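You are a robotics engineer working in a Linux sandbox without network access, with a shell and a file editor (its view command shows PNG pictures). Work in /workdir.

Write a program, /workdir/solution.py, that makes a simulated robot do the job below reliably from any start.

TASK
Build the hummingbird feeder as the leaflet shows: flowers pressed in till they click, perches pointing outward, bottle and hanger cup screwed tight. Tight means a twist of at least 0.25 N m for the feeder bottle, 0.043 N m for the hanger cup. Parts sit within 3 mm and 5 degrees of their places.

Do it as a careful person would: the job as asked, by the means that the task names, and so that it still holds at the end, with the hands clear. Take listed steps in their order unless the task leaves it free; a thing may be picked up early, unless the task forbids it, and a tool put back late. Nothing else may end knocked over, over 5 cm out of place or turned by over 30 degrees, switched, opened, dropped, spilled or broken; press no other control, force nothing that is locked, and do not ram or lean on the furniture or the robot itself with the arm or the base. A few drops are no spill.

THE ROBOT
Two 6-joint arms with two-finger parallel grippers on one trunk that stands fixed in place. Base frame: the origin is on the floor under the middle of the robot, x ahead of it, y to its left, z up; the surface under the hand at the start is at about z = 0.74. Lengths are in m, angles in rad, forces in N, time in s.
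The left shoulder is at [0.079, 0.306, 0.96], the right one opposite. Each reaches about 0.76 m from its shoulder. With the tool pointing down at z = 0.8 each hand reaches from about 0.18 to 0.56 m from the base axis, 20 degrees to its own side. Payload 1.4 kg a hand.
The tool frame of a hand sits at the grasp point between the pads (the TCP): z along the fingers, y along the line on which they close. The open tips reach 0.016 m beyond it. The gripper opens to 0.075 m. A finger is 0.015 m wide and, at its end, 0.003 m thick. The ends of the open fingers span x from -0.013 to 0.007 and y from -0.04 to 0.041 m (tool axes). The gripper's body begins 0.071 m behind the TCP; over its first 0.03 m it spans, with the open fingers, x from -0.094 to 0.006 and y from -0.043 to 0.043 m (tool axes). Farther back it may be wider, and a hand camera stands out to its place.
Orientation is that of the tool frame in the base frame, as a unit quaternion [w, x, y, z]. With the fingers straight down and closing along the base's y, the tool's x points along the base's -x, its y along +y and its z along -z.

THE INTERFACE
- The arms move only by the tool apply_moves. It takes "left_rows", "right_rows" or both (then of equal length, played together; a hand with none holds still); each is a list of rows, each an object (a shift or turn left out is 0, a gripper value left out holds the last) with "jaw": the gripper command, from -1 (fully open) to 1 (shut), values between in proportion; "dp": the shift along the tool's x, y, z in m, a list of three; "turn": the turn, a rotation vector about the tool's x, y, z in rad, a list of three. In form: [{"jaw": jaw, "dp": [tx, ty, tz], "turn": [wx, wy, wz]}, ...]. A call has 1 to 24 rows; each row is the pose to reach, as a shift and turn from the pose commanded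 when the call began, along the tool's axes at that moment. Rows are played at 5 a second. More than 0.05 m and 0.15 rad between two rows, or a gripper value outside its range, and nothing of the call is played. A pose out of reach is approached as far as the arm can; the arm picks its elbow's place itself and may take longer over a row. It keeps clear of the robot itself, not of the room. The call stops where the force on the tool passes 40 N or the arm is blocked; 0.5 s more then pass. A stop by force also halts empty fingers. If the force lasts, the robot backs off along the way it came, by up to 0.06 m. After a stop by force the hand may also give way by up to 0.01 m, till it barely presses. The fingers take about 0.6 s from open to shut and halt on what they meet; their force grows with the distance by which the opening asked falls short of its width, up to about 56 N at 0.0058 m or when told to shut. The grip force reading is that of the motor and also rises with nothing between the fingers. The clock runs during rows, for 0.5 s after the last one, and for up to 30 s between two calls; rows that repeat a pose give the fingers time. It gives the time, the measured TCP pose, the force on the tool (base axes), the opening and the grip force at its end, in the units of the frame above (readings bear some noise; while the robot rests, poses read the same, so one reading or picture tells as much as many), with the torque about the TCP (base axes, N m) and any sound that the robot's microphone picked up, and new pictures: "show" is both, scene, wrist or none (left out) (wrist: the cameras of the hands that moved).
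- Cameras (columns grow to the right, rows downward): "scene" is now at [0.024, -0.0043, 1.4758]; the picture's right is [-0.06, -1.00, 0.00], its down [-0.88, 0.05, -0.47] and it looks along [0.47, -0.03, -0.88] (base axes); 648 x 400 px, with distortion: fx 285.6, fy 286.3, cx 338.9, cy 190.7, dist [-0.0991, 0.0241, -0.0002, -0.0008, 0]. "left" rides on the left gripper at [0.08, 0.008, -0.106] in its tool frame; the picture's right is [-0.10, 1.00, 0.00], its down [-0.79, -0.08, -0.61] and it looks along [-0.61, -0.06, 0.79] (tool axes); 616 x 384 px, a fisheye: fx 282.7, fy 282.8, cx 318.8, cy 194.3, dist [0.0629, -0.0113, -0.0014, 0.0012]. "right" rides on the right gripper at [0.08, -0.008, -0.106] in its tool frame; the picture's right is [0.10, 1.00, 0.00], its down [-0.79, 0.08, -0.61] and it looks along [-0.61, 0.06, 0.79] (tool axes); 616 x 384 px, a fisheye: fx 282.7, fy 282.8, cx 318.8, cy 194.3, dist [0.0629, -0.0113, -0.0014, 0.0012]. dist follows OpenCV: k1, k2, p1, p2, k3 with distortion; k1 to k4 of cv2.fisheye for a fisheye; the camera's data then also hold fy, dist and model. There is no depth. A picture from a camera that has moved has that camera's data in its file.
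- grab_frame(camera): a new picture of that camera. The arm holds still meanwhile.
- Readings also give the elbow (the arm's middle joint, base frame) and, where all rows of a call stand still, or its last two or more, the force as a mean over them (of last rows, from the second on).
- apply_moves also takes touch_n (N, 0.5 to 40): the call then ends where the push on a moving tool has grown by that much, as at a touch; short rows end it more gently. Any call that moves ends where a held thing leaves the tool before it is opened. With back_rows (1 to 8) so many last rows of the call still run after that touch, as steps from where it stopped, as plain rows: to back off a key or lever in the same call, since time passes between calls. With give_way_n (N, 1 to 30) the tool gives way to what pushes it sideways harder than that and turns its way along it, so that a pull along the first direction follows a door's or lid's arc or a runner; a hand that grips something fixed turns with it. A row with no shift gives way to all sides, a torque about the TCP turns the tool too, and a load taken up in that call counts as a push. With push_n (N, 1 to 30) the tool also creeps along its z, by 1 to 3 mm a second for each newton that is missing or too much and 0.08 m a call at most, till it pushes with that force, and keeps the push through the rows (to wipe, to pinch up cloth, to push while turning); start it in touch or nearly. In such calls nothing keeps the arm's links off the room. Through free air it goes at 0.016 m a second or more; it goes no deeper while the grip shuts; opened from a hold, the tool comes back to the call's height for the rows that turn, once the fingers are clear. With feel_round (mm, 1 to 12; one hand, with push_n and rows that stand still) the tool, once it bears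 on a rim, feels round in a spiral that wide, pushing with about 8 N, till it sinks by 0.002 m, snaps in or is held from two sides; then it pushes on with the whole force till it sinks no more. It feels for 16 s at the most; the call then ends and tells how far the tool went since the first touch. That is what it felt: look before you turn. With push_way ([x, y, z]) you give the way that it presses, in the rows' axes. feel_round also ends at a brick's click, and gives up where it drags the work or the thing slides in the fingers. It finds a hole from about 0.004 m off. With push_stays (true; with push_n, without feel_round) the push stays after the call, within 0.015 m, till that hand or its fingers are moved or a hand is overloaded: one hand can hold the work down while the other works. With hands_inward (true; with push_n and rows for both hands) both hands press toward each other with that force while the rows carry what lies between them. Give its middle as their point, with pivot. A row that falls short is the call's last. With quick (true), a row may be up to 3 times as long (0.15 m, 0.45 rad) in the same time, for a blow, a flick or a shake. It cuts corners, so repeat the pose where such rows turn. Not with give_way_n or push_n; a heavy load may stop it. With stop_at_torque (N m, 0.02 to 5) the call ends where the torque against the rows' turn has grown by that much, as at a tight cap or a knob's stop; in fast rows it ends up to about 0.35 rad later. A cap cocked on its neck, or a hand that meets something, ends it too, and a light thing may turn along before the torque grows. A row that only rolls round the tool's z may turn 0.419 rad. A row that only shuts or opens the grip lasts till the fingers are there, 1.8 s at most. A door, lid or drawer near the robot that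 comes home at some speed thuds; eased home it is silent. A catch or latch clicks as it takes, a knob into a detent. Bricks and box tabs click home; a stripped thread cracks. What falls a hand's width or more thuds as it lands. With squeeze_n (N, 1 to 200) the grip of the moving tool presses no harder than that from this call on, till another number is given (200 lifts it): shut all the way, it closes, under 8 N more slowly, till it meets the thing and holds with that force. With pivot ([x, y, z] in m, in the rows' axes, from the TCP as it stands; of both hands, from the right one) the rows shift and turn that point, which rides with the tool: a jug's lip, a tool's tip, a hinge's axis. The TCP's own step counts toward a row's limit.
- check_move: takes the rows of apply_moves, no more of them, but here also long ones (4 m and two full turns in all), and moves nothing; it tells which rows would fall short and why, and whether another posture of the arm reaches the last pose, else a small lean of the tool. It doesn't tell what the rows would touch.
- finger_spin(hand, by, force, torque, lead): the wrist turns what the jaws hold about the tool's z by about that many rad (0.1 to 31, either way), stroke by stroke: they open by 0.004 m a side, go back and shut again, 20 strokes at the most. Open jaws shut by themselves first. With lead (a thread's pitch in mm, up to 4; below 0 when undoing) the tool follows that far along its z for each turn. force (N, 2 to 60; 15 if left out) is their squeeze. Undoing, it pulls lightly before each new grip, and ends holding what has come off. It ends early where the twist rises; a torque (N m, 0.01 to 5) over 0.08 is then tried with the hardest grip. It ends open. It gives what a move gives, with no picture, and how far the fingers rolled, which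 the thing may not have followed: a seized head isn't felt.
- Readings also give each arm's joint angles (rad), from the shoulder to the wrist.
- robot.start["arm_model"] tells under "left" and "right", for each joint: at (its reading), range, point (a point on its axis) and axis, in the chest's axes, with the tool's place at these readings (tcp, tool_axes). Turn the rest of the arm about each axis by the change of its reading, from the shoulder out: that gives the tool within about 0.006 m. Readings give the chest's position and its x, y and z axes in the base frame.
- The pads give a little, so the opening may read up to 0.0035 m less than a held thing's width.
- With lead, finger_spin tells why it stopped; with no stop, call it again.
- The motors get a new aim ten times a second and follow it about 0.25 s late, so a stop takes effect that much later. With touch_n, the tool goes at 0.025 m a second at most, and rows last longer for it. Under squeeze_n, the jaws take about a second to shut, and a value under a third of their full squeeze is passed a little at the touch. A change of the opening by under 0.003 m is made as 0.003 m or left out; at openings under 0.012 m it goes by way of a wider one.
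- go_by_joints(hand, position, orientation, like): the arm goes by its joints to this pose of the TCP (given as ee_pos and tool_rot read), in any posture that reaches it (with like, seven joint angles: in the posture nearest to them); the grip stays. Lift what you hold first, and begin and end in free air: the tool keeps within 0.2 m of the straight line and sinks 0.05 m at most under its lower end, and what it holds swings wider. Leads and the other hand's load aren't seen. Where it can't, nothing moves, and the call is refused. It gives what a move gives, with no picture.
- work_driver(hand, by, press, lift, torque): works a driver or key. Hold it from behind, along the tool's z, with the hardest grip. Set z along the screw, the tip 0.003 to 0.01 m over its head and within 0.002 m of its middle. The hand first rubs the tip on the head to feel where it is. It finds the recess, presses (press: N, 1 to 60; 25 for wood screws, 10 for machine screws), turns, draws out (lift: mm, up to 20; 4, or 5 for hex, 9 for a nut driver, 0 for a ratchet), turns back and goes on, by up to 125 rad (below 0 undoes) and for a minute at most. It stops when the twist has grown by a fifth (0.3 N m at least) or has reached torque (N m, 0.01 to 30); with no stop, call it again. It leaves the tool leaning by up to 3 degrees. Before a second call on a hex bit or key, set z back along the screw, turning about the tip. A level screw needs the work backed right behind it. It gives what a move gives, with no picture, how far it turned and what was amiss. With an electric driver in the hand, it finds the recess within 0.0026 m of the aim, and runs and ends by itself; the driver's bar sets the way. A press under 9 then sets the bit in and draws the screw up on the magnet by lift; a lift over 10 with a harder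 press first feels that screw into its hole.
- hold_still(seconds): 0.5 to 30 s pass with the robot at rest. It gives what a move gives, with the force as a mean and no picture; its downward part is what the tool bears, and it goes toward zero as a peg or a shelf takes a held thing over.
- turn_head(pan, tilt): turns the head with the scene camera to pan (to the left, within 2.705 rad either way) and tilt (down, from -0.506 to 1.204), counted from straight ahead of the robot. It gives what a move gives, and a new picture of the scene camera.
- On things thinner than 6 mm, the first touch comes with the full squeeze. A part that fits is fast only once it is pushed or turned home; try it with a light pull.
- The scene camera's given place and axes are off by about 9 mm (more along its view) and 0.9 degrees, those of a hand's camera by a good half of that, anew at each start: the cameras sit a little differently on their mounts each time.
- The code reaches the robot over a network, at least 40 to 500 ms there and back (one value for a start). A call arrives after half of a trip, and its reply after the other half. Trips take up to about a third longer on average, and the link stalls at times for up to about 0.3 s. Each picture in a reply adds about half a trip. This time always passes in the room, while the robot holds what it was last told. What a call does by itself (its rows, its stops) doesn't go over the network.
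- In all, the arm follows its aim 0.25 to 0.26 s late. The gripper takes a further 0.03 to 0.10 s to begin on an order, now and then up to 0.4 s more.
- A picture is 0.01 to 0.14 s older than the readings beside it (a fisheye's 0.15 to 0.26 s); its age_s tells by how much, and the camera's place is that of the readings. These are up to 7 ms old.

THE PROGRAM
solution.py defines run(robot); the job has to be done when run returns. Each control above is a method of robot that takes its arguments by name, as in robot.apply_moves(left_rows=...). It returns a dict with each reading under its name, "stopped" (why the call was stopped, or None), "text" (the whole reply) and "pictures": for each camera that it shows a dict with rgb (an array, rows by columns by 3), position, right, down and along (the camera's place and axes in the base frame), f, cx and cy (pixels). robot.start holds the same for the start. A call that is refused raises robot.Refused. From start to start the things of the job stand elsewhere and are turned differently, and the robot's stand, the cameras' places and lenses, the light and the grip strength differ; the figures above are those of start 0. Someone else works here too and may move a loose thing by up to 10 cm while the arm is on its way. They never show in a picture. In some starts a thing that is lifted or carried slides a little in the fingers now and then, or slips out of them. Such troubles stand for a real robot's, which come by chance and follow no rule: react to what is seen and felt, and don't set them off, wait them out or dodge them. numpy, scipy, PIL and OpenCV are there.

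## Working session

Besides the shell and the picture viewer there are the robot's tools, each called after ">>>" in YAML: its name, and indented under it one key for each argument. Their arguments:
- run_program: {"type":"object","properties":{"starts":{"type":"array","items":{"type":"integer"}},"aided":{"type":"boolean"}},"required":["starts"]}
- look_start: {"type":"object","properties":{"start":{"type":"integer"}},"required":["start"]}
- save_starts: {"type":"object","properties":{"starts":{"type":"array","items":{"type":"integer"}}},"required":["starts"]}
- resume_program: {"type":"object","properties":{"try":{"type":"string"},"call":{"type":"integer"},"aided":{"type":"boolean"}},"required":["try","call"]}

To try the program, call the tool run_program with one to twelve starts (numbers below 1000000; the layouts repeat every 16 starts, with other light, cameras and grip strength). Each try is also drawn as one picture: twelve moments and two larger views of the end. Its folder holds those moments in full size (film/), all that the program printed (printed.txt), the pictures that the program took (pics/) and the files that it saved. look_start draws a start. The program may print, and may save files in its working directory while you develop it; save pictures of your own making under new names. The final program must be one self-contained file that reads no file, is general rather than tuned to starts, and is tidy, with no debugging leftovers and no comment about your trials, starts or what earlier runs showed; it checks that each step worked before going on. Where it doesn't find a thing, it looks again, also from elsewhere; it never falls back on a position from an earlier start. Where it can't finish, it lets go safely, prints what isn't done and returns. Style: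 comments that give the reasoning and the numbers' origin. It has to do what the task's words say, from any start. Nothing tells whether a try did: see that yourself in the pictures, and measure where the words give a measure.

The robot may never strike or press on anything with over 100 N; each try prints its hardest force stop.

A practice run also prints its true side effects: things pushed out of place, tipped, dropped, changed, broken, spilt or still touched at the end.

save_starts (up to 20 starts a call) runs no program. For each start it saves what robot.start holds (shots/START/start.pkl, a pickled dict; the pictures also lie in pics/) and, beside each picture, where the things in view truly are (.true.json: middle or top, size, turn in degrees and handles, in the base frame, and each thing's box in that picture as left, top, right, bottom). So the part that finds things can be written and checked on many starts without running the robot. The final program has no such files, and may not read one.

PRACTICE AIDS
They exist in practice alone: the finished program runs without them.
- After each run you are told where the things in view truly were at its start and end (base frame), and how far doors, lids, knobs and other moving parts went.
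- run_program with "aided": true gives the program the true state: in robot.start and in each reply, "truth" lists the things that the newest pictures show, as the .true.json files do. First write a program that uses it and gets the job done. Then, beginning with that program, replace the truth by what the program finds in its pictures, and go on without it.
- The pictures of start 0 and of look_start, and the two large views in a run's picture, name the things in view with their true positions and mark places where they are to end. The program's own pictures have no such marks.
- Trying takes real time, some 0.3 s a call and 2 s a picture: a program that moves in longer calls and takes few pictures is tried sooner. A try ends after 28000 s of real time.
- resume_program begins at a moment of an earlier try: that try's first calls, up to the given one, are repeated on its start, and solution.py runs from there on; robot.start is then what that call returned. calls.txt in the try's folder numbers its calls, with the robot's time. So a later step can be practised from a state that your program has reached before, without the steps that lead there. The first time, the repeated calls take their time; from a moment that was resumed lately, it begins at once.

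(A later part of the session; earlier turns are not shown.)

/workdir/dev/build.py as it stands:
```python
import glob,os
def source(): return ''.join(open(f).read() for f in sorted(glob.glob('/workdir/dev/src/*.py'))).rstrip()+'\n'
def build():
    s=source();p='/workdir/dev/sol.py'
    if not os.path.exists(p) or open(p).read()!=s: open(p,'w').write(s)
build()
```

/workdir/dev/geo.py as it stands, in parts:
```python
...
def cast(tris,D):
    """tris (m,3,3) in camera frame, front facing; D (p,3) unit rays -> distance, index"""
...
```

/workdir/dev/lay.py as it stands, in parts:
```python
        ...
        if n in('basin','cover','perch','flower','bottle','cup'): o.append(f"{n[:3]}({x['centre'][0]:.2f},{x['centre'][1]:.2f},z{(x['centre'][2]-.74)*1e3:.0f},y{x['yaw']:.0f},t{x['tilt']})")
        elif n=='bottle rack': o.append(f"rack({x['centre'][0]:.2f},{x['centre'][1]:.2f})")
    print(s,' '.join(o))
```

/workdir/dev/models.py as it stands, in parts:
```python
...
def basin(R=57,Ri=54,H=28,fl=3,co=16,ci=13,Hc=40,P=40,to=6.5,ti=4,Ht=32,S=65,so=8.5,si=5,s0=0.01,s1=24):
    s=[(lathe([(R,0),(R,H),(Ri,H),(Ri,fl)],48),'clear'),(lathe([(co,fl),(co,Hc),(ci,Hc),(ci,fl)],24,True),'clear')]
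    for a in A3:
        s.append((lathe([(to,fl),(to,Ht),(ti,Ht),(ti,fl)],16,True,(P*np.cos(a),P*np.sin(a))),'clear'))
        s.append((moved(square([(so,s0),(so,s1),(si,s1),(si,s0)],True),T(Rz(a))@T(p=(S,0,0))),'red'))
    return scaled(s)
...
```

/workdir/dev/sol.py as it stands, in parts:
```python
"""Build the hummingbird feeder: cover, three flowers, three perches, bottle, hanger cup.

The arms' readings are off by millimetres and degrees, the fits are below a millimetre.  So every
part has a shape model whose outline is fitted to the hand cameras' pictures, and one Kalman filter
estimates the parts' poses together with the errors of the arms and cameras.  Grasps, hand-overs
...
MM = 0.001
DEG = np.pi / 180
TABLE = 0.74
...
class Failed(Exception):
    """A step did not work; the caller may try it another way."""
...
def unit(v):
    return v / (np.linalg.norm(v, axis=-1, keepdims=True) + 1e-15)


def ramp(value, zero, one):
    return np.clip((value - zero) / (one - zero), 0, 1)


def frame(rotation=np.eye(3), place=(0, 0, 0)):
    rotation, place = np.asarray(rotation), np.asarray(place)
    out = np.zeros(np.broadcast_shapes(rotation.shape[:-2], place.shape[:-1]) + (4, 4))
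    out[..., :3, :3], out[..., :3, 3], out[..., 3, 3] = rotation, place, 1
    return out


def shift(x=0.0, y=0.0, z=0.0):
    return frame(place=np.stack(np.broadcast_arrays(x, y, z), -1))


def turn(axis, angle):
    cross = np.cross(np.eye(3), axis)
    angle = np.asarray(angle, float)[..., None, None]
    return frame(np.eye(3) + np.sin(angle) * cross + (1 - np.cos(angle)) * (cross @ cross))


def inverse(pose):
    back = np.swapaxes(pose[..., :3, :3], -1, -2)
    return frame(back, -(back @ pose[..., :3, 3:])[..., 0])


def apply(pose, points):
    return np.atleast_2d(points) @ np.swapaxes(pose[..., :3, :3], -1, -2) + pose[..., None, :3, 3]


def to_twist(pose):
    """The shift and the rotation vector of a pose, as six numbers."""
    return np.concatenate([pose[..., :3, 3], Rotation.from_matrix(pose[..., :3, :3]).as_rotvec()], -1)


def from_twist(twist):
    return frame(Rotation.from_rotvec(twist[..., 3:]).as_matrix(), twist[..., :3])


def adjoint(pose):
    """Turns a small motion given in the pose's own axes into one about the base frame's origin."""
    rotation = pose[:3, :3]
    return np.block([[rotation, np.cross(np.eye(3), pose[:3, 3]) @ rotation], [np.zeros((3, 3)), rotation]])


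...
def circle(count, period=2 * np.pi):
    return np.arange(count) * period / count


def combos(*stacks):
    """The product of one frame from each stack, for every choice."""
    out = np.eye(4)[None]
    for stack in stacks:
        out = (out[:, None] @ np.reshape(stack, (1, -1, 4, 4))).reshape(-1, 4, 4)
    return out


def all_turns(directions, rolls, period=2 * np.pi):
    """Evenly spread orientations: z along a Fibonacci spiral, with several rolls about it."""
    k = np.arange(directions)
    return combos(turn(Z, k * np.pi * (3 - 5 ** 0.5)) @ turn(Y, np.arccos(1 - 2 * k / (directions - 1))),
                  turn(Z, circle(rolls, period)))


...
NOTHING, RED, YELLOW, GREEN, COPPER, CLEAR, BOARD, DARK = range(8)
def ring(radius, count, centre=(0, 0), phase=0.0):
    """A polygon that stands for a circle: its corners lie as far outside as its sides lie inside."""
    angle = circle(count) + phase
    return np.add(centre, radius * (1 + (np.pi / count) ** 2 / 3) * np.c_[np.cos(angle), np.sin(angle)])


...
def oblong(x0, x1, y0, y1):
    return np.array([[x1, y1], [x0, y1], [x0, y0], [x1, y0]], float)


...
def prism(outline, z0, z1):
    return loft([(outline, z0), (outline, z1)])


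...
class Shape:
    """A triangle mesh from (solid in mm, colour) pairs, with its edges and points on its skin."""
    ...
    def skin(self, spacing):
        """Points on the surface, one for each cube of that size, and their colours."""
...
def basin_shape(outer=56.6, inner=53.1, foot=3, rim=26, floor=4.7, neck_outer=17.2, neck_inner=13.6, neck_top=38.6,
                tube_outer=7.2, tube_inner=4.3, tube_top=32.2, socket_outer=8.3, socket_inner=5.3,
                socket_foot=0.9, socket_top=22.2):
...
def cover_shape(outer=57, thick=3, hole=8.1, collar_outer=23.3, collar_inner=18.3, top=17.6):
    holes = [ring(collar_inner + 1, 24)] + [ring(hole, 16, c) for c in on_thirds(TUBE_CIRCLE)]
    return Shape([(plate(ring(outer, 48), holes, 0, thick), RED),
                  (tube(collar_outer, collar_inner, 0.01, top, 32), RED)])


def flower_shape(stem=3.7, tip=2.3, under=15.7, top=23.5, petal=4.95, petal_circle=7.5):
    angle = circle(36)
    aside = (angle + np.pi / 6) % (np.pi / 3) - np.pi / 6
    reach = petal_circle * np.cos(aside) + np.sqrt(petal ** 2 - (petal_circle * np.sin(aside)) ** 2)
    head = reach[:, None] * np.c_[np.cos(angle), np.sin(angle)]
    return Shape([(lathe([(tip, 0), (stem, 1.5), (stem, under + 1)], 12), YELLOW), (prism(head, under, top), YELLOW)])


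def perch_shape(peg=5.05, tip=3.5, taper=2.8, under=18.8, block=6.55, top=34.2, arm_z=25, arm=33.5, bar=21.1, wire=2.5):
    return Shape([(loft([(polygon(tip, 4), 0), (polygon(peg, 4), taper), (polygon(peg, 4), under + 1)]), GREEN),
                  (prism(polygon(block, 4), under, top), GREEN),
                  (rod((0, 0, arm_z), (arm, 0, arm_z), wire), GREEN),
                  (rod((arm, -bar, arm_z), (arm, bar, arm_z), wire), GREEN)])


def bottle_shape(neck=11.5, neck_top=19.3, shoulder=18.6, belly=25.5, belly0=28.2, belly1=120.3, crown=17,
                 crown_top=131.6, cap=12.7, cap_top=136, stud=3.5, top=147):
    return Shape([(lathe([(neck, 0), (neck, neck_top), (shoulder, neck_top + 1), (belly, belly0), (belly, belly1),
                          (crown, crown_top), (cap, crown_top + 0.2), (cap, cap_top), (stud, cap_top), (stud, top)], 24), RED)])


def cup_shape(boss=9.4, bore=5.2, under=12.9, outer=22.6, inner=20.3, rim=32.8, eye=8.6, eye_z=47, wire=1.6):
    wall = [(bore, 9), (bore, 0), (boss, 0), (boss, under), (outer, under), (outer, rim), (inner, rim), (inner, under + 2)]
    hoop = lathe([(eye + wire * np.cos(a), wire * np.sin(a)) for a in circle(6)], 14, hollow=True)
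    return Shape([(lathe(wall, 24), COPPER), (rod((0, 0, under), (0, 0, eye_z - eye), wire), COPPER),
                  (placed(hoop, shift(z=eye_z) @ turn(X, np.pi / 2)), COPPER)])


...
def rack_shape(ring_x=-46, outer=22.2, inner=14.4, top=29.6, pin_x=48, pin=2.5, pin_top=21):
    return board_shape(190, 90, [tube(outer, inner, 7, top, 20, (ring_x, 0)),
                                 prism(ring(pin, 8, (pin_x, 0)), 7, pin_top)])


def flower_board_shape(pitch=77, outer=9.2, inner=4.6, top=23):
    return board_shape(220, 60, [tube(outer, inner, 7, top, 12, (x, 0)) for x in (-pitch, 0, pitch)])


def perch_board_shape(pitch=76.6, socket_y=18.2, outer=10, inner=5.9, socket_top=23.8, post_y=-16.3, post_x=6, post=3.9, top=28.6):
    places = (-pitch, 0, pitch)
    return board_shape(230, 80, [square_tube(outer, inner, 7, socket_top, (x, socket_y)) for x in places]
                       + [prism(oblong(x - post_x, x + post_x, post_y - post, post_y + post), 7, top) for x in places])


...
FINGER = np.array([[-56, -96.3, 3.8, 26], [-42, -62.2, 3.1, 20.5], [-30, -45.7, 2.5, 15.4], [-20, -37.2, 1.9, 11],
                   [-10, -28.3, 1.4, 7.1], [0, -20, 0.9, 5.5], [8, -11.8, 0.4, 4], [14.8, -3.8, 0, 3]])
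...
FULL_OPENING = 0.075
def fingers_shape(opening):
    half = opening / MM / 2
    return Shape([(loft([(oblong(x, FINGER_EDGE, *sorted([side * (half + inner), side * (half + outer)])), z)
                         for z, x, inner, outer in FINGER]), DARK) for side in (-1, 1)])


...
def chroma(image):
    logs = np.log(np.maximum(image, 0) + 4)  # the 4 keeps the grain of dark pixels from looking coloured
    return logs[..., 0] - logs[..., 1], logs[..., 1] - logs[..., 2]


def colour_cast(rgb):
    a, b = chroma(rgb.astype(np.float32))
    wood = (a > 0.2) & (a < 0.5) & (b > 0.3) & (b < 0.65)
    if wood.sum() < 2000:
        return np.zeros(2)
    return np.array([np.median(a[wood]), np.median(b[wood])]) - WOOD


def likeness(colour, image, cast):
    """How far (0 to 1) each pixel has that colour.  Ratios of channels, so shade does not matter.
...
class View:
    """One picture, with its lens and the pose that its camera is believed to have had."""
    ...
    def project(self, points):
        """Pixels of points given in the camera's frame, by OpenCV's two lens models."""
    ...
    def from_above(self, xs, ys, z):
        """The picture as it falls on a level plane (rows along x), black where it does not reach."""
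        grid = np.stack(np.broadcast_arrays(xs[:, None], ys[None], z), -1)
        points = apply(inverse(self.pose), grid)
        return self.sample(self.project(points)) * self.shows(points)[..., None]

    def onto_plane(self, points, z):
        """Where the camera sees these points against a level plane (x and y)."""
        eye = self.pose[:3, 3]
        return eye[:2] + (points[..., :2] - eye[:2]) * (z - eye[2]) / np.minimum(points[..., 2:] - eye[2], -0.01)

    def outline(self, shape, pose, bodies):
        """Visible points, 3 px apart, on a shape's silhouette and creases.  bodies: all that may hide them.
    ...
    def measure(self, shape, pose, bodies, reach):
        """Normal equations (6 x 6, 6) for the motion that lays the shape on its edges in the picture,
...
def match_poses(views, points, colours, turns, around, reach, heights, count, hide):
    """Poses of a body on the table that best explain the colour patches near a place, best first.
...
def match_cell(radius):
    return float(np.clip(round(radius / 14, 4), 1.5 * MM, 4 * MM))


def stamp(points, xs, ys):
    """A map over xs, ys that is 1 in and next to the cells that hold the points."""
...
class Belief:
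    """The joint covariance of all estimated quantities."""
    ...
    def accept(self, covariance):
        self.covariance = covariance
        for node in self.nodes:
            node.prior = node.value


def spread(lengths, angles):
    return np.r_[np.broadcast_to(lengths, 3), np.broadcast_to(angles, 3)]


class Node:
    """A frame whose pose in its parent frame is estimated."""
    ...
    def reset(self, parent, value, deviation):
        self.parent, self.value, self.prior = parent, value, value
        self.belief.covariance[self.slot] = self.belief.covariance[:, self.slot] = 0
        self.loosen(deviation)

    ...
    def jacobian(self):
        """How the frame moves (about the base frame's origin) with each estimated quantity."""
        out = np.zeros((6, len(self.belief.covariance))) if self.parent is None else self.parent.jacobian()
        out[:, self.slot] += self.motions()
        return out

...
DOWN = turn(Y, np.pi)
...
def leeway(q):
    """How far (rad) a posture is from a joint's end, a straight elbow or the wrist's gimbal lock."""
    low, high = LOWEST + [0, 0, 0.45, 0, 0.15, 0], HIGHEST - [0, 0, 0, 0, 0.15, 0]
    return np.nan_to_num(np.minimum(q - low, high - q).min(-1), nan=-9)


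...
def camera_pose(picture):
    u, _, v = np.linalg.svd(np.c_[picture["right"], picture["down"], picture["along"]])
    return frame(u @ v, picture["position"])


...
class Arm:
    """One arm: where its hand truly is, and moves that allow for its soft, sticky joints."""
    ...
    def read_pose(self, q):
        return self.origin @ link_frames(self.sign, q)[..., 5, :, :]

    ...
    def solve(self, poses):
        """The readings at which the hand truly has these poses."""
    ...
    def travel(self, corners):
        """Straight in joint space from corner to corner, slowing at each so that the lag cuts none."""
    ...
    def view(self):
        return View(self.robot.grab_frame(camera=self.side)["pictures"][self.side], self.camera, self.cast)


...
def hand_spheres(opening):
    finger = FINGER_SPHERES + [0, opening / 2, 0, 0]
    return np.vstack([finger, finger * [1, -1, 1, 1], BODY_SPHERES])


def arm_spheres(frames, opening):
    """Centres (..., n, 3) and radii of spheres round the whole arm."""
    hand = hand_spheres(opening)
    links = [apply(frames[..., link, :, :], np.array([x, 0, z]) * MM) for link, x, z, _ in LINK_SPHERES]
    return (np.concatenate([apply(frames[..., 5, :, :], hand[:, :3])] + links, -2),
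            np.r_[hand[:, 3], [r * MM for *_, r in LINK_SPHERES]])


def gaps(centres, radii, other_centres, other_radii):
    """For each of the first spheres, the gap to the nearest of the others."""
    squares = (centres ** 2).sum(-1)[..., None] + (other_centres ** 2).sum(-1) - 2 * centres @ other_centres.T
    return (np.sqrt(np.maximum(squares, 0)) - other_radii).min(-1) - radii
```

View /workdir/tmp/a.png

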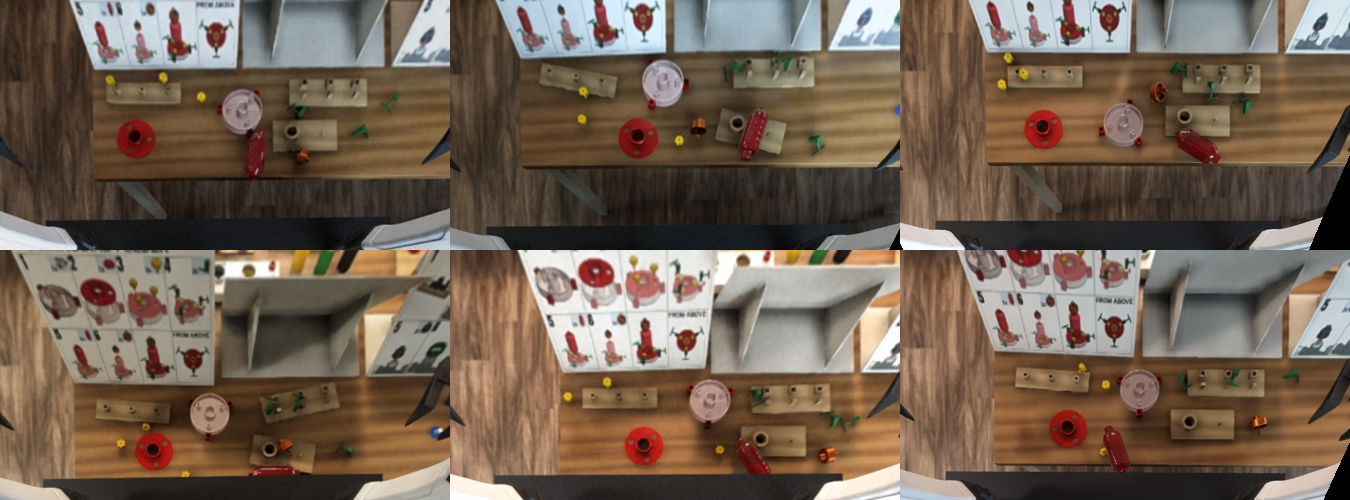

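```bash
cd /workdir/dev/src; cat > 55_kinds.py <<'E'
# ---------------------------------------------------------------- the kinds of things, and how to hold them

class Grips:
    """Hand poses in a part's frame, with the width between the pads and whether they do for mounting."""

    def __init__(self, shape, spots):
        """spots: (middle between the pads, turns of the closing line y, width, mm from the fingertips, mounts)."""
        poses, widths, mounts = [], [], []
        for middle, turns, width, inset, mount in spots:
            some = combos(shift(*np.multiply(middle, MM)), turns, turn(Y, circle(24)), turn(Z, [0, np.pi]),
                          shift(z=(inset - FINGER[-1, 0]) * MM))
            hand = hand_spheres((width + 5) * MM)
            some = some[(shape.distance(apply(some, hand[:, :3]), 0.05) - hand[:, 3]).min(1) > 1.5 * MM]
            poses.append(some)
            widths += [width * MM] * len(some)
            mounts.append(-some[:, 2, 2] > mount)
        self.poses, self.widths, self.mounts = np.concatenate(poses), np.array(widths), np.concatenate(mounts)


class Kind:
    """period: the turn about z after which it looks the same.  tumbles: the orientations to try when it may
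    lie any way.  level: it normally stands flat.  glass: how far a clear wall stands out round the shape."""

    def __init__(self, name, shape, colour, period, tumbles=None, level=False, glass=0.0, spots=(), squeeze=25):
        self.name, self.shape, self.colour, self.period = name, shape, colour, period
        self.tumbles, self.level, self.glass, self.squeeze = tumbles, level, glass, squeeze
        self.grips = Grips(shape, spots) if spots else None


def half_turn(count):
    return turn(Z, circle(count, np.pi))


# A grip mounts its part if the fingers point down the part's axis at least this well (a cosine).
# What is to be screwed has to be held straight from behind.
SLANTED, STRAIGHT, NEVER = 0.49, 0.999, 2
BASIN = Kind("basin", basin_shape(), CLEAR, 2 * np.pi / 3, level=True, spots=[((0, 0, 32), half_turn(9), 34.4, 6, SLANTED)])
COVER = Kind("cover", cover_shape(), RED, 2 * np.pi / 3, all_turns(120, 4, 2 * np.pi / 3), level=True,
             spots=[((0, 0, 12), half_turn(9), 46.6, 5.5, SLANTED)])
FLOWER = Kind("flower", flower_shape(), YELLOW, np.pi / 3, all_turns(100, 2, np.pi / 3),
              spots=[((0, 0, 20), half_turn(3), 22.9, 4.5, SLANTED), ((0, 0, 5), half_turn(6), 7.4, 5, NEVER)])
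PERCH = Kind("perch", perch_shape(), GREEN, 2 * np.pi, all_turns(150, 20),
             spots=[((0, 0, 28), half_turn(1), 13.1, 6, SLANTED), ((2, 0, 31), half_turn(1), 13.1, 4.5, SLANTED),
                    ((0, 0, 8), half_turn(2), 10.1, 5, NEVER), ((22, 0, 25), half_turn(1), 5, 5, NEVER),
                    ((31, 0, 25), turn(X, np.pi / 2), 5, 6, NEVER)])
BOTTLE = Kind("bottle", bottle_shape(), RED, 0, all_turns(500, 1), glass=3 * MM, squeeze=45,
              spots=[((0, 0, z), half_turn(6), 55, 10, mount) for z, mount in ((50, NEVER), (75, NEVER), (108, STRAIGHT))])
CUP = Kind("hanger cup", cup_shape(), COPPER, np.pi, all_turns(180, 3, np.pi), squeeze=15,
           spots=[((0, 0, 24), half_turn(6), 45.2, 6, STRAIGHT), ((0, 0, 5.5), half_turn(6), 18.8, 5, NEVER),
                  ((0, 0, 49), half_turn(1), 3.2, 8, NEVER)])
# The boards that the parts came on are only known as obstacles.
BOARDS = [Kind("bottle rack", rack_shape(), BOARD, 2 * np.pi, level=True),
          Kind("flower board", flower_board_shape(), BOARD, np.pi, level=True),
          Kind("perch board", perch_board_shape(), BOARD, 2 * np.pi, level=True)]
# The gripper's body and roll housing, as far as they hide things from the other camera.
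HAND_BODY = Shape([(prism(oblong(-94, 6, -43, 43), -101, -57), NOTHING), (prism(ring(32, 10, (-44, 0)), -200, -100), NOTHING)])

# How far a thing may have shifted unseen: standing flat, lying any way, in the fingers, mounted.
SLACK_LEVEL, SLACK_LOOSE = spread((0.02, 0.02, 0), (0, 0, 0.2)), spread(0.008, 0.15)
SLACK_HELD, SLACK_MOUNTED = spread(3 * MM, 0.15), spread(2.5 * MM, 0.1)


class Thing(Node):
    def __init__(self, belief, kind):
        super().__init__(belief, None, np.eye(4), np.zeros(6))
        self.kind, self.shape, self.known, self.slack, self.seat = kind, kind.shape, False, SLACK_LOOSE, None

    def put(self, parent, pose, deviation, slack):
        self.reset(parent, pose if parent is None else inverse(parent.pose()) @ pose, deviation)
        self.known, self.slack = True, slack

    def stand(self, pose, doubt):
        """Level on the table at this place and heading."""
        pose = shift(pose[0, 3], pose[1, 3], TABLE) @ turn(Z, np.arctan2(pose[1, 0], pose[0, 0]))
        self.put(None, pose, spread((doubt, doubt, 1 * MM), (0.003, 0.003, doubt / 0.04)), SLACK_LEVEL)

    def middle(self):
        return apply(self.pose(), self.shape.centre)[0]


E
cat > 60_scene.py <<'E'
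# ---------------------------------------------------------------- what is where

def support(count):
    """The share of an outline that was found; a few points alone prove little."""
    return count[0] / (count[1] + 4)


def evidence(covariance, normal, gradient):
    """The log likelihood, but for a constant, of a measurement under a prior."""
    blend = np.eye(6) + covariance @ normal
    return (gradient @ np.linalg.solve(blend, covariance @ gradient) - np.linalg.slogdet(blend)[1]) / 2


class Fit:
    """A shape, with all that is mounted on it, laid on the edges in some views."""

    def __init__(self, views, members, others, pose, prior, reaches):
        start = pose
        for reach in reaches:
            self.measured = [pose @ local for _, local in members]
            bodies = others + [(shape, where) for (shape, _), where in zip(members, self.measured)]
            terms = [[view.measure(shape, where, bodies, reach) for view in views] for shape, where in bodies[len(others):]]
            self.terms = [[sum(values) for values in zip(*term)] for term in terms]
            normal, gradient, self.count = (sum(values) for values in zip(*self.terms))
            own = adjoint(pose)
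            self.normal, drift = own.T @ normal @ own, to_twist(inverse(start) @ pose)
            change = np.linalg.solve(np.eye(6) + prior @ self.normal, prior @ (own.T @ gradient + self.normal @ drift))
            pose = pose @ from_twist(change - drift)
        self.pose, self.support = pose, support(self.count)


NARROW, WIDE = (5, 4, 3, 2, 2), (12, 10, 8, 6, 4, 3, 2, 2)  # how far (px) edges are sought, step by step


class Scene:
    """Both arms and all things in one estimate, and its update from pictures."""

    def __init__(self, robot):
        self.robot, self.belief = robot, Belief()
        self.left, self.right = self.arms = [Arm(robot, self.belief, side) for side in ("left", "right")]
        self.things = [Thing(self.belief, kind) for kind in [BASIN, COVER, BOTTLE, CUP] + [FLOWER, PERCH] * 3 + BOARDS]
        self.basin, self.cover, self.bottle, self.cup = self.things[:4]
        self.head = Node(self.belief, None, np.eye(4), np.zeros(6))

    def other(self, arm):
        return self.right if arm is self.left else self.left

    def family(self, thing):
        return [thing] + [part for part in self.things if part.known and part.parent is thing]

    def members(self, thing):
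        back = inverse(thing.pose())
        return [(part.shape, back @ part.pose()) for part in self.family(thing)]

    def bodies(self, without):
        return ([(thing.shape, thing.pose()) for thing in self.things if thing.known and thing not in without]
                + [(shape, arm.pose()) for arm in self.arms if arm.hand not in without
                   for shape in (fingers_shape(arm.width), HAND_BODY)])

    def known_points(self, without, spacing=3 * MM):
        clouds = [apply(thing.pose(), thing.shape.skin(spacing)[0]) for thing in self.things
                  if thing.known and thing not in without and thing.kind.colour != BOARD]
        return np.vstack(clouds + [np.zeros((0, 3))])

    def relative(self, node, other):
        """How a node's pose as seen from another changes with the estimated quantities, in its own axes."""
        return adjoint(inverse(node.pose())) @ (node.jacobian() - other.jacobian())

    def doubt(self, node, other):
        rows = self.relative(node, other)
        return rows @ self.belief.covariance @ rows.T

    def linearised(self, view, nodes, fit):
        """A fit as normal equations for all estimated quantities."""
        normal, gradient = 0, 0
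        for node, measured, (node_normal, node_gradient, _) in zip(nodes, fit.measured, fit.terms):
            own, rows = adjoint(measured), self.relative(node, view.camera)
            weight = own.T @ node_normal @ own
            miss = to_twist(inverse(measured) @ view.pose @ inverse(view.camera.pose()) @ node.pose())
            normal, gradient = normal + rows.T @ weight @ rows, gradient + rows.T @ (own.T @ node_gradient - weight @ miss)
        return normal, gradient

    def update(self, view, nodes, fit):
        for _ in range(3):
            covariance = self.belief.step(*self.linearised(view, nodes, fit))
        self.belief.accept(covariance)
        view.pose = view.camera.pose()

    def see_fingers(self, arm, view):
        """The fingers' outline ties the camera to the hand."""
        fit = Fit([view], [(fingers_shape(arm.width), np.eye(4))], [], arm.pose(), self.doubt(arm.hand, arm.camera), (14,) * 2 + WIDE)
        if fit.support > 0.4:
            self.update(view, [arm.hand], fit)

    def rematch(self, view, thing, reach):
        """Poses near the believed one, shifted and turned on the table, that suit the colours in a view."""
        spacing = 0.7 * match_cell(thing.shape.radius)
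        skins = [(apply(local, shape.skin(spacing)[0]), shape.skin(spacing)[1]) for shape, local in self.members(thing)]
        turns = turn(Z, np.arange(-55, 61, 5) * DEG) @ frame(thing.pose()[:3, :3])
        poses = match_poses([view], np.vstack([s[0] for s in skins]), np.concatenate([s[1] for s in skins]), turns,
                            thing.middle(), reach, (0,) if thing.slack is SLACK_LEVEL else (0, 0.008), 2,
                            self.known_points(self.family(thing)))
        return poses

    def observe(self, view, thing, reach=0.13):
        """Update the estimate with a thing's outline in a view.  Tells whether it was found.

        If it is not where it should be, it is sought as far as it may have slid or, by reach, been moved.
        """
        view.pose = view.camera.pose()
        family, members, pose = self.family(thing), self.members(thing), thing.pose()
        others, tight, slack = self.bodies(family), self.doubt(thing, view.camera), np.diag(thing.slack ** 2)
        sure = 0.5 if thing.kind is BOTTLE else 0.62  # the bottle's outline is seen through its clear wall
        fit = Fit([view], members, others, pose, tight, NARROW)
        if fit.support < sure + 0.15 and reach:
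            starts = [pose]
            if fit.support < sure and thing.parent is None:
                starts += self.rematch(view, thing, reach)
            elif fit.support < sure:
                starts += list(pose @ from_twist(1.5 * np.vstack([np.eye(6), -np.eye(6)])[[0, 1, 2, 3, 4, 6, 7, 8, 9, 10]] * thing.slack))
            for start in starts:
                wide = Fit([view], members, others, start, tight + slack, WIDE)
                if wide.support > fit.support + 0.06:
                    fit = wide
                if fit.support > sure + 0.15:
                    break
        if fit.support < sure - 0.15:
            return False
        miss = fit.normal @ to_twist(inverse(pose) @ fit.pose)
        moved = evidence(tight + slack, fit.normal, miss) > evidence(tight, fit.normal, miss) + 3
        if moved and fit.support < sure - 0.05:
            return False
        if moved and thing.slack is SLACK_LEVEL:
            thing.stand(fit.pose, 0.02)
        elif moved:
            thing.put(thing.parent, fit.pose, thing.slack, thing.slack)
        self.update(view, family, fit)
        return True

    def identify(self, views, place, things):
        """Which of these unplaced things lies at a place, and how.  The arm is still at the last view."""
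        tried = []
        for thing in {thing.kind: thing for thing in things}.values():
            kind = thing.kind
            points, colours = kind.shape.skin(0.7 * match_cell(kind.shape.radius))
            level = turn(Z, circle(round(kind.period / (3 * DEG)), kind.period)) if kind.level else None
            for turns in (level, kind.tumbles):
                if turns is None or (kind.level and turns is not level and tried[-1][0] > 0.6):
                    continue
                flat = turns is level
                poses = match_poses(views, points, colours, turns, place, 0.02 + 0.7 * kind.shape.radius,
                                    (0,) if flat else (0, 0.004, 0.008, 0.014), 2 if flat else 5, self.known_points(()))
                fits = [self.judge(views, kind.shape, pose, flat) + (thing, flat) for pose in poses]
                tried.append(max(fits, key=lambda entry: entry[0]))
        score, pose, thing, flat = max(tried, key=lambda entry: entry[0])
        if score < (0.4 if thing.kind.colour == BOARD or thing.kind is BOTTLE else 0.55):
            return None
        if flat:
            thing.stand(pose, 3 * MM)
        else:
            thing.put(None, pose, spread(2 * MM, 0.06), SLACK_LOOSE)
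        self.observe(views[-1], thing, 0)
        return thing

    def judge(self, views, shape, pose, flat):
        """A guessed pose refined on all views, and its support once each view may shift it by its own error."""
        members, others = [(shape, np.eye(4))], self.bodies(())
        prior = np.diag((spread((0.01, 0.01, 1 * MM), (0.005, 0.005, 0.1)) if flat else spread(6 * MM, 0.25)) ** 2)
        pose = Fit(views, members, others, pose, prior, (8, 8, 6, 5, 4, 4)).pose
        own = np.diag(spread(1.5 * MM, 0.01 if flat else 0.03) ** 2)
        return support(sum(Fit([view], members, others, pose, own, (4, 3, 2)).count for view in views)), pose


E
cat > 70_motion.py <<'E'
# ---------------------------------------------------------------- paths

DECK = (0.145, 0.41, 0.925)  # the robot's own deck, from the head camera: front, half width, top
ROOM = 0.02  # clearance sought on free paths: the arm runs up to 0.01 m off its aim
WALL_YS = np.arange(-0.7, 0.6, 0.02)


class Motion(Scene):
    """Clearances, routes, and places to look from."""

    def __init__(self, robot):
        super().__init__(robot)
        self.wall, self.edge = np.full(len(WALL_YS), 9.0), 0.0  # x of the leaflets' feet and the table's near edge
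        self.chance = np.random.default_rng(0)

    def clearance(self, centres, radii, without=(), limit=ROOM):
        """The least gap from each set of spheres (..., n, 3) to the room and the things that nobody holds."""
        x, y, z = np.moveaxis(centres, -1, 0)
        lean = np.minimum(0.25 * (z - TABLE), 0.055)
        wall = np.hypot(np.maximum(np.interp(y, WALL_YS, self.wall) + lean - x, 0), np.maximum(z - TABLE - 0.27, 0))
        deck = np.linalg.norm(np.maximum([x - DECK[0], abs(y) - DECK[1], z - DECK[2]], 0), axis=0)
        # Brushing the table does no harm, so it counts as 2 mm farther away.
        gap = np.minimum(np.minimum(z - TABLE + 2 * MM, np.minimum(wall, deck)) - radii, limit)
        radii = np.broadcast_to(radii, gap.shape)
        for thing in self.things:
            if thing.known and thing not in without and all(thing is not arm.held for arm in self.arms):
                near = np.linalg.norm(centres - thing.middle(), axis=-1) < thing.shape.radius + radii + limit
                for some in (near & (radii < 0.008), near & (radii >= 0.008)):
                    if some.any():
                        reach = limit + radii[some].max() + thing.kind.glass
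                        distance = thing.shape.distance(apply(inverse(thing.pose()), centres[some]), reach)
                        gap[some] = np.minimum(gap[some], distance - radii[some] - thing.kind.glass)
        return gap.min(-1)

    def spheres(self, arm, postures, opening=None):
        """Spheres round the arm and what it holds."""
        frames = arm.joints.frames(postures)
        centres, radii = arm_spheres(frames, arm.width if opening is None else opening)
        if arm.held:
            points = apply(arm.held.value, arm.held.shape.skin(8 * MM)[0])
            centres = np.concatenate([centres, apply(frames[..., 5, :, :], points)], -2)
            radii = np.r_[radii, np.full(len(points), 2 * MM + arm.held.kind.glass)]
        return centres, radii

    def room(self, arm, postures, opening=None, without=()):
        """The arm's clearance in these postures, the other arm included."""
        centres, radii = self.spheres(arm, postures, opening)
        other_centres, other_radii = self.spheres(self.other(arm), self.other(arm).q)
        apart = np.array([gaps(some, radii, other_centres, other_radii).min() for some in centres])
        return np.minimum(self.clearance(centres, radii, without), apart)

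    def free(self, arm, corners, ends):
        """Whether a path keeps its distance; near its ends it only has to gain on their own clearance."""
        legs = [np.linspace(a, b, int(abs(b - a).max() / 0.045) + 2) for a, b in zip(corners, corners[1:])]
        postures = np.vstack(legs)
        places = arm.read_pose(postures)[:, :3, 3]
        needed = np.minimum(*(gap - 2 * MM + 0.15 * np.linalg.norm(places - places[k], axis=1) for k, gap in zip((0, -1), ends)))
        needed = np.minimum(needed, 0.9 * ROOM)
        return all((self.room(arm, postures[k::3]) >= needed[k::3]).all() for k in range(min(3, len(postures))))

    def route(self, arm, goal):
        """Corners of a free path to a posture, or None: straight, over the top, or by a random detour."""
        ends = self.room(arm, np.array([arm.q, goal]))
        poses = arm.joints.frames(np.array([arm.q, goal]))[:, 5]
        raised = [[[]] + [[q] for q in arm.solve(moves @ pose) if leeway(q) > 0] for pose in poses
                  for moves in [shift([0, -0.03, -0.07], 0, [0.04, 0.08, 0.1])]]
        ways = sorted((a + b for a in raised[0] for b in raised[1]), key=len)
        for _ in range(40):
            detour = (arm.q + goal) / 2 + self.chance.normal([0, -0.25, 0, 0, 0, 0], 0.3)
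            if leeway(detour) > 0:
                ways.append(raised[0][self.chance.integers(len(raised[0]))] + [detour] + raised[1][self.chance.integers(len(raised[1]))])
        return next((way + [goal] for way in ways if self.free(arm, [arm.q] + way + [goal], ends)), None)

    def go(self, arm, goal):
        corners = self.route(arm, goal)
        if corners is None:
            raise Failed(f"the {arm.side} arm finds no free way")
        arm.travel(corners)

    def park(self, *arms):
        """To the side, out of the other arm's way and the head camera's sight."""
        for arm in arms:
            goal = arm.solve((shift(0.24, -0.47 * arm.sign, 0.96) @ turn(Z, -0.5 * arm.sign) @ DOWN)[None])[0]
            if abs(goal - arm.q).max() > 0.1:
                self.go(arm, goal)

    def look(self, arm, point, unlike=(), distance=0.16, height=0.03, without=()):
        """Take the arm's camera near a point, from a direction unlike the given ones; gives the view.

        height: the hand stays that far above the table, for things not yet known.
        """
        turns = combos(turn(Z, circle(12)), turn(Y, np.array([10, -15, -35]) * DEG), turn(X, np.array([-25, 0, 25]) * DEG), DOWN)
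        # Above the picture's middle, so that the fingers stay short of the point and do not hide it.
        aims = [np.array([0, -np.sin(up), np.cos(up)]) * distance * k for up in (0.15, 0.32, 0.48) for k in (1, 1.15, 1.35, 1.6)]
        poses = shift(*point) @ combos(turns, shift(*-apply(arm.camera.value, np.array(aims)).T))
        postures = arm.solve(poses)
        eyes = (poses @ arm.camera.value)[:, :3, 3]
        ways = unit(point - eyes)
        cost = (np.linalg.norm(point - eyes, axis=1) / 0.04 + 0.6 * np.linalg.norm(postures - arm.q, axis=1)
                + 4 * ramp(ways[:, 2], -0.5, -0.2) + sum(4 * ramp(ways @ way, 0.5, 1.0) for way in unlike))
        good = np.flatnonzero((leeway(postures) > 0.1) & (poses[:, 2, 3] > TABLE + height + 0.02))
        other = self.spheres(self.other(arm), self.other(arm).q)
        for some in np.array_split(good[np.argsort(cost[good])], len(good) // 20 + 1):
            sight = point - ways[some, None] * np.arange(0.03, 0.13, 0.008)[:, None]
            seen = np.minimum(self.clearance(sight, 0.0, without), gaps(sight, 0.0, *other).min(-1)) > 6 * MM
            for k in some[seen]:
                corners = self.room(arm, postures[k][None])[0] > 0.8 * ROOM and self.route(arm, postures[k])
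                if corners:
                    arm.travel(corners)
                    return arm.view()
        raise Failed(f"the {arm.side} arm finds no place to look from")


E
cat > 75_finder.py <<'E'
# ---------------------------------------------------------------- finding the things

class Finder(Motion):
    """Calibration, and the search for things: coarsely from the head, then closely from the hands."""

    def overview(self, pan=0.0):
        self.park(*self.arms)
        picture = self.robot.turn_head(pan=pan, tilt=1.0)["pictures"]["scene"]
        self.head.reset(None, camera_pose(picture), spread((5 * MM, 5 * MM, 9 * MM), 0.012))
        return View(picture, self.head, colour_cast(picture["rgb"]))

    def overviews(self):
        """Ever more views of the table, for as long as something is missing."""
        yield self.overview()
        for y in (-0.1, -0.3, -0.5, 0.1, 0.3):
            for x in (self.edge + 0.06, self.edge + 0.22):
                point = np.array([x, y, TABLE])
                try:
                    yield self.look(self.nearer(point), point, distance=0.27, height=0.09)
                except Failed:
                    pass

    def nearer(self, point):
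        """The arm on that side; the other one makes room."""
        arm = self.left if point[1] > 0 else self.right
        if np.linalg.norm(self.other(arm).pose()[:2, 3] - point[:2]) < 0.4:
            self.park(self.other(arm))
        return arm

    def map_table(self, view):
        """Where the leaflets stand (they are far less red than wood), and where the table begins."""
        xs = np.arange(0.14, 0.95, 0.004)
        a, b = chroma(view.from_above(xs, WALL_YS, TABLE))
        paper = np.cumsum((a - view.cast[0] < 0.1) & (a - view.cast[0] > -0.2) & (xs[:, None] > 0.4), 0)
        span = 20
        step = paper[2 * span:] - 2 * paper[span:-span] + paper[:-2 * span]
        step[np.cumsum(np.cumsum(step > 0.6 * span, 0) > 0, 0) > span] = 0  # the nearest step counts
        feet = np.where(step.max(0) > 0.6 * span, xs[span:-span][step.argmax(0)], 9.0)
        self.wall = ndimage.minimum_filter1d(ndimage.median_filter(feet, 3), 3)
        wood = (b - view.cast[1] > 0.3)[:, abs(WALL_YS) < 0.3].mean(1)
        self.edge = xs[np.cumsum(wood - 0.5)[xs < 0.5].argmin()]

    def calibrate(self):
        """Both hands look at the basin from many sides, which shows the errors of their joints and cameras."""
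        self.edge = 0.3
        for view in self.overviews():
            if view.camera is self.head:
                self.map_table(view)
                overview = view
            self.basin.stand(shift(0.45), 0.2)
            if self.observe(view, self.basin, 0.3):
                break
        else:
            raise Failed("the basin is nowhere to be seen")
        for arm in self.arms:
            ways, found = [], 0
            self.park(self.other(arm))
            while found < 5:
                if len(ways) == 10:
                    raise Failed(f"the {arm.side} camera does not make out the basin")
                arm.jaw = FULL_OPENING if len(ways) != 2 else 0.02
                view = self.look(arm, self.basin.middle(), ways, 0.2, 0.09 if found < 2 else 0.07)
                ways.append(unit(self.basin.middle() - view.pose[:3, 3]))
                if len(ways) < 4:
                    self.see_fingers(arm, view)
                found += self.observe(view, self.basin)
        self.map_table(overview)

    def patches(self, view, kind):
        """Places where a view shows a kind's colour that no known thing explains, strongest first."""
        xs, ys = np.arange(self.edge - 0.05, 0.8, 3 * MM), np.arange(-0.68, 0.5, 3 * MM)
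        board = kind.colour == BOARD
        plane = TABLE + (0.008 if board else min(kind.shape.radius / 2, 0.02))
        like = likeness(kind.colour, view.from_above(xs, ys, plane), view.cast)
        if board:
            like = like - ndimage.gaussian_filter(like, 25)
        like = like * (xs[:, None] < np.interp(ys, WALL_YS, self.wall) - 0.008)
        for thing in self.things:
            if thing.known and (thing.kind.colour != BOARD or board):
                covered = stamp(view.onto_plane(apply(thing.pose(), thing.shape.skin(3 * MM)[0]), plane), xs, ys)
                like = like * (1 - cv2.dilate(covered, np.ones((5, 5), np.uint8)))
        blur = min(kind.shape.radius / 2, 0.025) / (3 * MM)
        like = ndimage.gaussian_filter(like, blur)
        i, j = np.nonzero((like == ndimage.maximum_filter(like, int(3 * blur))) & (like > 0.07))
        return np.c_[xs[i], ys[j], np.full(len(i), plane)][np.argsort(-like[i, j])]

    def inspect(self, place, things):
        """Two close views of a place, and which of the things they show."""
        arm, wide = self.nearer(place), max(thing.shape.radius for thing in things) > 0.1
        views, ways = [], []
        for _ in range(2):
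            views.append(self.look(arm, place, ways, 0.24 if wide else 0.17, 0.07))
            ways.append(unit(place - views[-1].pose[:3, 3]))
            self.recheck(views[-1], place)
        return self.identify(views, place, things)

    def recheck(self, view, place):
        """Known things next to a place steady the camera's pose."""
        for thing in self.things:
            if thing.known and thing.parent is None and thing.kind.colour != BOARD:
                if np.linalg.norm(thing.middle() - place) < 0.1 + thing.shape.radius:
                    self.observe(view, thing, 0)

    def search(self, things, thorough=True):
        """Find those of the things whose place is not known."""
        for view in self.overviews():
            if view.camera is self.head:
                for thing in (self.basin, self.cover):
                    if thing.known and thing.parent is None:
                        self.observe(view, thing, 0)
            for colour in (RED, COPPER, YELLOW, GREEN, BOARD):
                tried = []
                while True:
                    missing = [thing for thing in things if not thing.known and thing.kind.colour == colour]
                    places = [place for place in (self.patches(view, missing[0].kind) if missing else ())
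                              if all(np.linalg.norm(place - old) > 0.6 * missing[0].shape.radius for old in tried)]
                    if not places or len(tried) > 5:
                        break
                    tried.append(places[0])
                    try:
                        self.inspect(places[0], missing)
                    except Failed:
                        pass
            if not thorough or all(thing.known or thing.kind.colour == BOARD for thing in things):
                return


E
cd ..; cat > wrap.py <<'E'
"""dev wrapper: logging, overlays, checkpoints"""
import sys,os,time,pickle,traceback,importlib
sys.path.insert(0,'/workdir/dev')
import build, numpy as np, cv2
import sol
from sol import *
np.set_printoptions(precision=3,suppress=True,linewidth=200)
LOG=open('log.txt','a')
def log(*a): print(*a,file=LOG,flush=True)
class Proxy:
    def __init__(s,r): s.r=r;s.n=0;s.start=r.start;s.Refused=r.Refused;s.last=r.start;s.t=0
    def __getattr__(s,k):
        f=getattr(s.r,k)
        def g(**kw):
            s.n+=1
            try: r=f(**kw)
            except s.r.Refused as e:
                log(f'[{s.n}] REFUSED',k,e);raise
            if 'time_s' in r: s.t=r['time_s'];s.last=r
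            extra=[l for l in r.get('text','').split('\n') if l and not l.startswith(('time_s','left_','right_','chest','head pan','left joints','right joints'))]
            if k!='grab_frame' and (extra or r.get('stopped')): log(f'[{s.n}] {k}:',' | '.join(extra)[:600])
            return r
        return g
P=None;JOB=None
def overlay(view,bodies_own,others,z=None,size=330):
    U=[view.project(view.outline(sh,p,others+bodies_own)[0]) for sh,p in bodies_own]
    U=np.vstack(U)
    if len(U)<3: U=np.array([[0,0],[600,380.]])
    c=(U.min(0)+U.max(0))/2;h=max(np.ptp(U,axis=0).max()/2+14,25);z=size/2/h
    M=np.array([[z,0,size/2-z*c[0]],[0,z,size/2-z*c[1]]])
    im=cv2.warpAffine(np.clip(view.image*1.25,0,255).astype(np.uint8)[:,:,::-1],M,(size,size),flags=cv2.INTER_CUBIC)
    for p in (U@M[:,:2].T+M[:,2]).round().astype(int): cv2.circle(im,tuple(p.tolist()),0,(255,255,0),2 if z>2.5 else 1)
    return im
def save(name,im,text=''):
    os.makedirs('ov',exist_ok=True);cv2.putText(im,f'{name} {text}',(3,12),0,.42,(255,255,255),1);cv2.imwrite(f'ov/{name}.jpg',im)
def nm(t): return t.kind.name.split()[-1 if t.kind is CUP else 0]+(str(JOB.things.index(t)) if t.kind in(FLOWER,PERCH) else 'B' if t.kind.colour==BOARD else '')
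def ps(M): return '(%.1f %.1f %.1f | yaw %.1f tilt %.1f)'%(*(M[:3,3]*1e3-[0,0,740]),np.degrees(np.arctan2(M[1,0],M[0,0])),np.degrees(np.arccos(np.clip(M[2,2],-1,1))))
def tw(t): return '[%.1f %.1f %.1f mm %.1f %.1f %.1f deg]'%(*(t[:3]*1e3),*np.degrees(t[3:]))
FITS=[]
_fi=Fit.__init__
def fi(s,*a): _fi(s,*a);FITS.append(s)
Fit.__init__=fi
def cam(view): return 'S' if view.camera is JOB.head else 'L' if view.camera is JOB.left.camera else 'R'
_ob=Scene.observe
def ob(s,view,thing,reach=0.13):
    FITS.clear();before=inverse(view.camera.pose())@thing.pose();v0=thing.value;t=time.time()
    ok=_ob(s,view,thing,reach)
    after=inverse(view.camera.pose())@thing.pose();d=to_twist(inverse(before)@after)
    sup=' '.join('%.2f'%f.support for f in FITS)
    log(f'[{P.n}] obs {cam(view)} {nm(thing)} {"ok" if ok else "NO"} sup {sup} n {FITS[0].count[1]:.0f} rel {tw(d)} own {np.linalg.norm(v0[:3,3]-thing.value[:3,3])*1e3:.1f} {time.time()-t:.1f}s')
    if reach or not ok:
        fam=s.family(thing);save(f'{P.n:04d}{cam(view)}_{nm(thing)}',overlay(view,[(m.shape,m.pose()) for m in fam],s.bodies(fam)),('ok ' if ok else 'NO ')+'%.2f'%max(f.support for f in FITS))
    return ok
Scene.observe=ob
_sf=Scene.see_fingers
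def sf(s,arm,view):
    FITS.clear();b=arm.camera.value;_sf(s,arm,view)
    log(f'[{P.n}] fingers {cam(view)} sup {FITS[0].support:.2f} cam {tw(to_twist(inverse(b)@arm.camera.value))}')
    save(f'{P.n:04d}{cam(view)}_fingers',overlay(view,[(fingers_shape(arm.width),arm.pose())],[]))
Scene.see_fingers=sf
J=[]
_ju=Scene.judge
def ju(s,*a):
    r=_ju(s,*a);J.append(r[0]);return r
Scene.judge=ju
_id=Scene.identify
def idn(s,views,place,things):
    J.clear();t=time.time();th=_id(s,views,place,things)
    log(f'[{P.n}] IDENT at {place[:2]} ->',nm(th)+ps(th.pose()) if th else None,np.round(J,2),f'{time.time()-t:.1f}s')
    for k,v in enumerate(views):
        if th: save(f'{P.n:04d}id{k}_{nm(th)}',overlay(v,[(th.shape,th.pose())],s.bodies([th])),'%.2f'%max(J))
        else: save(f'{P.n:04d}id{k}_none',overlay(v,[(things[0].shape,shift(*place))],[]),'%.2f'%max(J))
    return th
Scene.identify=idn
_F=Failed.__init__
def finit(s,*a):
    _F(s,*a);log(f'[{P.n if P else 0}] FAILED',*a)
Failed.__init__=finit
class Pk(pickle.Pickler):
    def persistent_id(s,o):
        if isinstance(o,Proxy): return 'robot'
        return IDS.get(id(o))
class Un(pickle.Unpickler):
    def persistent_load(s,k): return P if k=='robot' else OBJ[k]
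OBJ={k:v for k,v in vars(sol).items() if isinstance(v,Kind) or k.startswith('SLACK')}
OBJ.update({f'B{i}':b for i,b in enumerate(BOARDS)});OBJ.update({k+'.shape':v.shape for k,v in list(OBJ.items()) if isinstance(v,Kind)})
IDS={id(v):k for k,v in OBJ.items()}
def checkpoint(tag):
    os.makedirs('ck',exist_ok=True);Pk(open(f'ck/{P.n}.pkl','wb')).dump(JOB.__dict__);log(f'[{P.n}] CHECKPOINT {tag} t={P.t:.0f} cpu={time.process_time():.0f}')
def restore(path,cls):
    global JOB
    JOB=cls.__new__(cls);JOB.__dict__.update(Un(open(path,'rb')).load());return JOB
def begin(robot,cls,resume=None):
    global P,JOB
    P=Proxy(robot)
    if resume:
        P.n=int(os.path.basename(resume)[:-4]);return restore(resume,cls)
    JOB=cls(P);return JOB
def state():
    for t in JOB.things:
        if t.known: log('  ',nm(t),ps(t.pose()),'mid',t.middle())
        else: log('  ',nm(t),'unknown')
E
cat > ../solution.py <<'E'
import sys; sys.path.insert(0,'/workdir/dev')
from wrap import *
import wrap
def run(robot):
    job=begin(robot,Finder)
    try:
        job.calibrate(); checkpoint('cal')
        job.search(job.things); checkpoint('survey'); state()
        log(job.edge,job.wall)
    except Exception:
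        log(traceback.format_exc()); print('EXC')
E
cd ../tmp; time python -c "
import sys; sys.path.insert(0,'/workdir/dev')
from wrap import *
for k in (BASIN,COVER,FLOWER,PERCH,BOTTLE,CUP): print(k.name,len(k.grips.poses),k.grips.mounts.sum())
"
```

```text
basin 129 120
cover 54 54
flower 264 54
perch 177 32
bottle 672 12
hanger cup 322 12
real	0m1.690s
user	0m1.806s
sys	0m0.084s
```

```bash
cd /workdir/dev/src; sed -i 's|spots=\[((0, 0, 12), half_turn(9), 46.6, 5.5, SLANTED)\])|spots=[((0, 0, z), half_turn(9), 46.6, 5.5, SLANTED) for z in (12, 14.5)])|' 55_kinds.py
```

```text
(no output)
```

>>> run_program:
  starts: [5]

```text
start 5: the program ran to its end; ended at 0 s after 0 calls; force stops 0; side effects: none; picture: runs/010_start5/film.png
truly, at the start (base frame, m): feeder basin middle [0.417, -0.17, 0.76], turned -90.0 degrees; feeder cover middle [0.274, 0.066, 0.749], turned 124.0 degrees; feeder perch middle [0.44, -0.293, 0.75], turned -40.0 degrees; feeder perch middle [0.389, -0.544, 0.747], turned 87.0 degrees; feeder perch middle [0.485, -0.41, 0.751], turned 160.0 degrees; feeder flower middle [0.274, -0.065, 0.752], turned -139.0 degrees; feeder flower middle [0.498, 0.204, 0.752], turned -34.0 degrees; feeder flower middle [0.386, 0.08, 0.752], turned 31.0 degrees; feeder bottle middle [0.29, -0.201, 0.768], turned 42.0 degrees; hanger cup middle [0.261, -0.406, 0.763], turned -107.0 degrees; bottle rack middle [0.33, -0.36, 0.755], turned -90.0 degrees; perch board middle [0.455, -0.43, 0.755], turned -90.0 degrees; flower board middle [0.465, 0.119, 0.752], turned -85.0 degrees; water filter leaflet middle [0.631, -0.39, 0.873], turned 90.0 degrees; feeder leaflet middle [0.629, 0.05, 0.873], turned -90.0 degrees
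truly, at the end (base frame, m): feeder basin middle [0.417, -0.17, 0.76], turned -90.0 degrees; feeder cover middle [0.274, 0.066, 0.749], turned 124.0 degrees; feeder perch middle [0.44, -0.293, 0.75], turned -40.0 degrees; feeder perch middle [0.389, -0.544, 0.747], turned 87.0 degrees; feeder perch middle [0.485, -0.41, 0.751], turned 160.0 degrees; feeder flower middle [0.274, -0.065, 0.752], turned -139.0 degrees; feeder flower middle [0.498, 0.204, 0.752], turned -34.0 degrees; feeder flower middle [0.386, 0.08, 0.752], turned 31.0 degrees; feeder bottle middle [0.29, -0.201, 0.768], turned 42.0 degrees; hanger cup middle [0.261, -0.406, 0.763], turned -107.0 degrees; bottle rack middle [0.33, -0.36, 0.755], turned -90.0 degrees; perch board middle [0.455, -0.43, 0.755], turned -90.0 degrees; flower board middle [0.465, 0.119, 0.752], turned -85.0 degrees; water filter leaflet middle [0.631, -0.39, 0.873], turned 90.0 degrees; feeder leaflet middle [0.629, 0.05, 0.873], turned -90.0 degrees
EXC
```

```bash
cd /workdir; cat runs/010_start5/log.txt; ls runs/010_start5
```

```text
Traceback (most recent call last):
  File "solution.py", line 7, in run
    job.calibrate(); checkpoint('cal')
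    ~~~~~~~~~~~~~^^
  File "/workdir/dev/sol.py", line 1346, in calibrate
    for view in self.overviews():
                ~~~~~~~~~~~~~~^^
  File "/workdir/dev/sol.py", line 1314, in overviews
    yield self.overview()
          ~~~~~~~~~~~~~^^
  File "/workdir/dev/sol.py", line 1307, in overview
    self.park(*self.arms)
    ~~~~~~~~~^^^^^^^^^^^^
  File "/workdir/dev/sol.py", line 1270, in park
    goal = arm.solve((shift(0.24, -0.47 * arm.sign, 0.96) @ turn(Z, -0.5 * arm.sign) @ DOWN)[None])[0]
           ~~~~~~~~~^^^^^^^^^^^^^^^^^^^^^^^^^^^^^^^^^^^^^^^^^^^^^^^^^^^^^^^^^^^^^^^^^^^^^^^^^^^^^^^
  File "/workdir/dev/sol.py", line 816, in solve
    q[good] = true[good] - self.joints.causes(q[good]) @ self.joints.value
                           ~~~~~~~~~~~~~~~~~~^^^^^^^^^
  File "/workdir/dev/sol.py", line 723, in causes
    motions, load = joint_motions(self.sign, frames), np.zeros(q.shape)
                    ~~~~~~~~~~~~~^^^^^^^^^^^^^^^^^^^
  File "/workdir/dev/sol.py", line 686, in joint_motions
    return np.swapaxes(np.concatenate([np.cross(frames[..., [0, 1, 2, 3, 4, 4], :3, 3], axes), axes], -1), -1, -2)
                       ~~~~~~~~~~~~~~^^^^^^^^^^^^^^^^^^^^^^^^^^^^^^^^^^^^^^^^^^^^^^^^^^^^^^^^^^^^^^^^^^^^
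ValueError: all the input array dimensions except for the concatenation axis must match exactly, but along dimension 0, the array at index 0 has size 6 and the array at index 1 has size 1

film
film.png
log.txt
pics
printed.txt
solution.py
```

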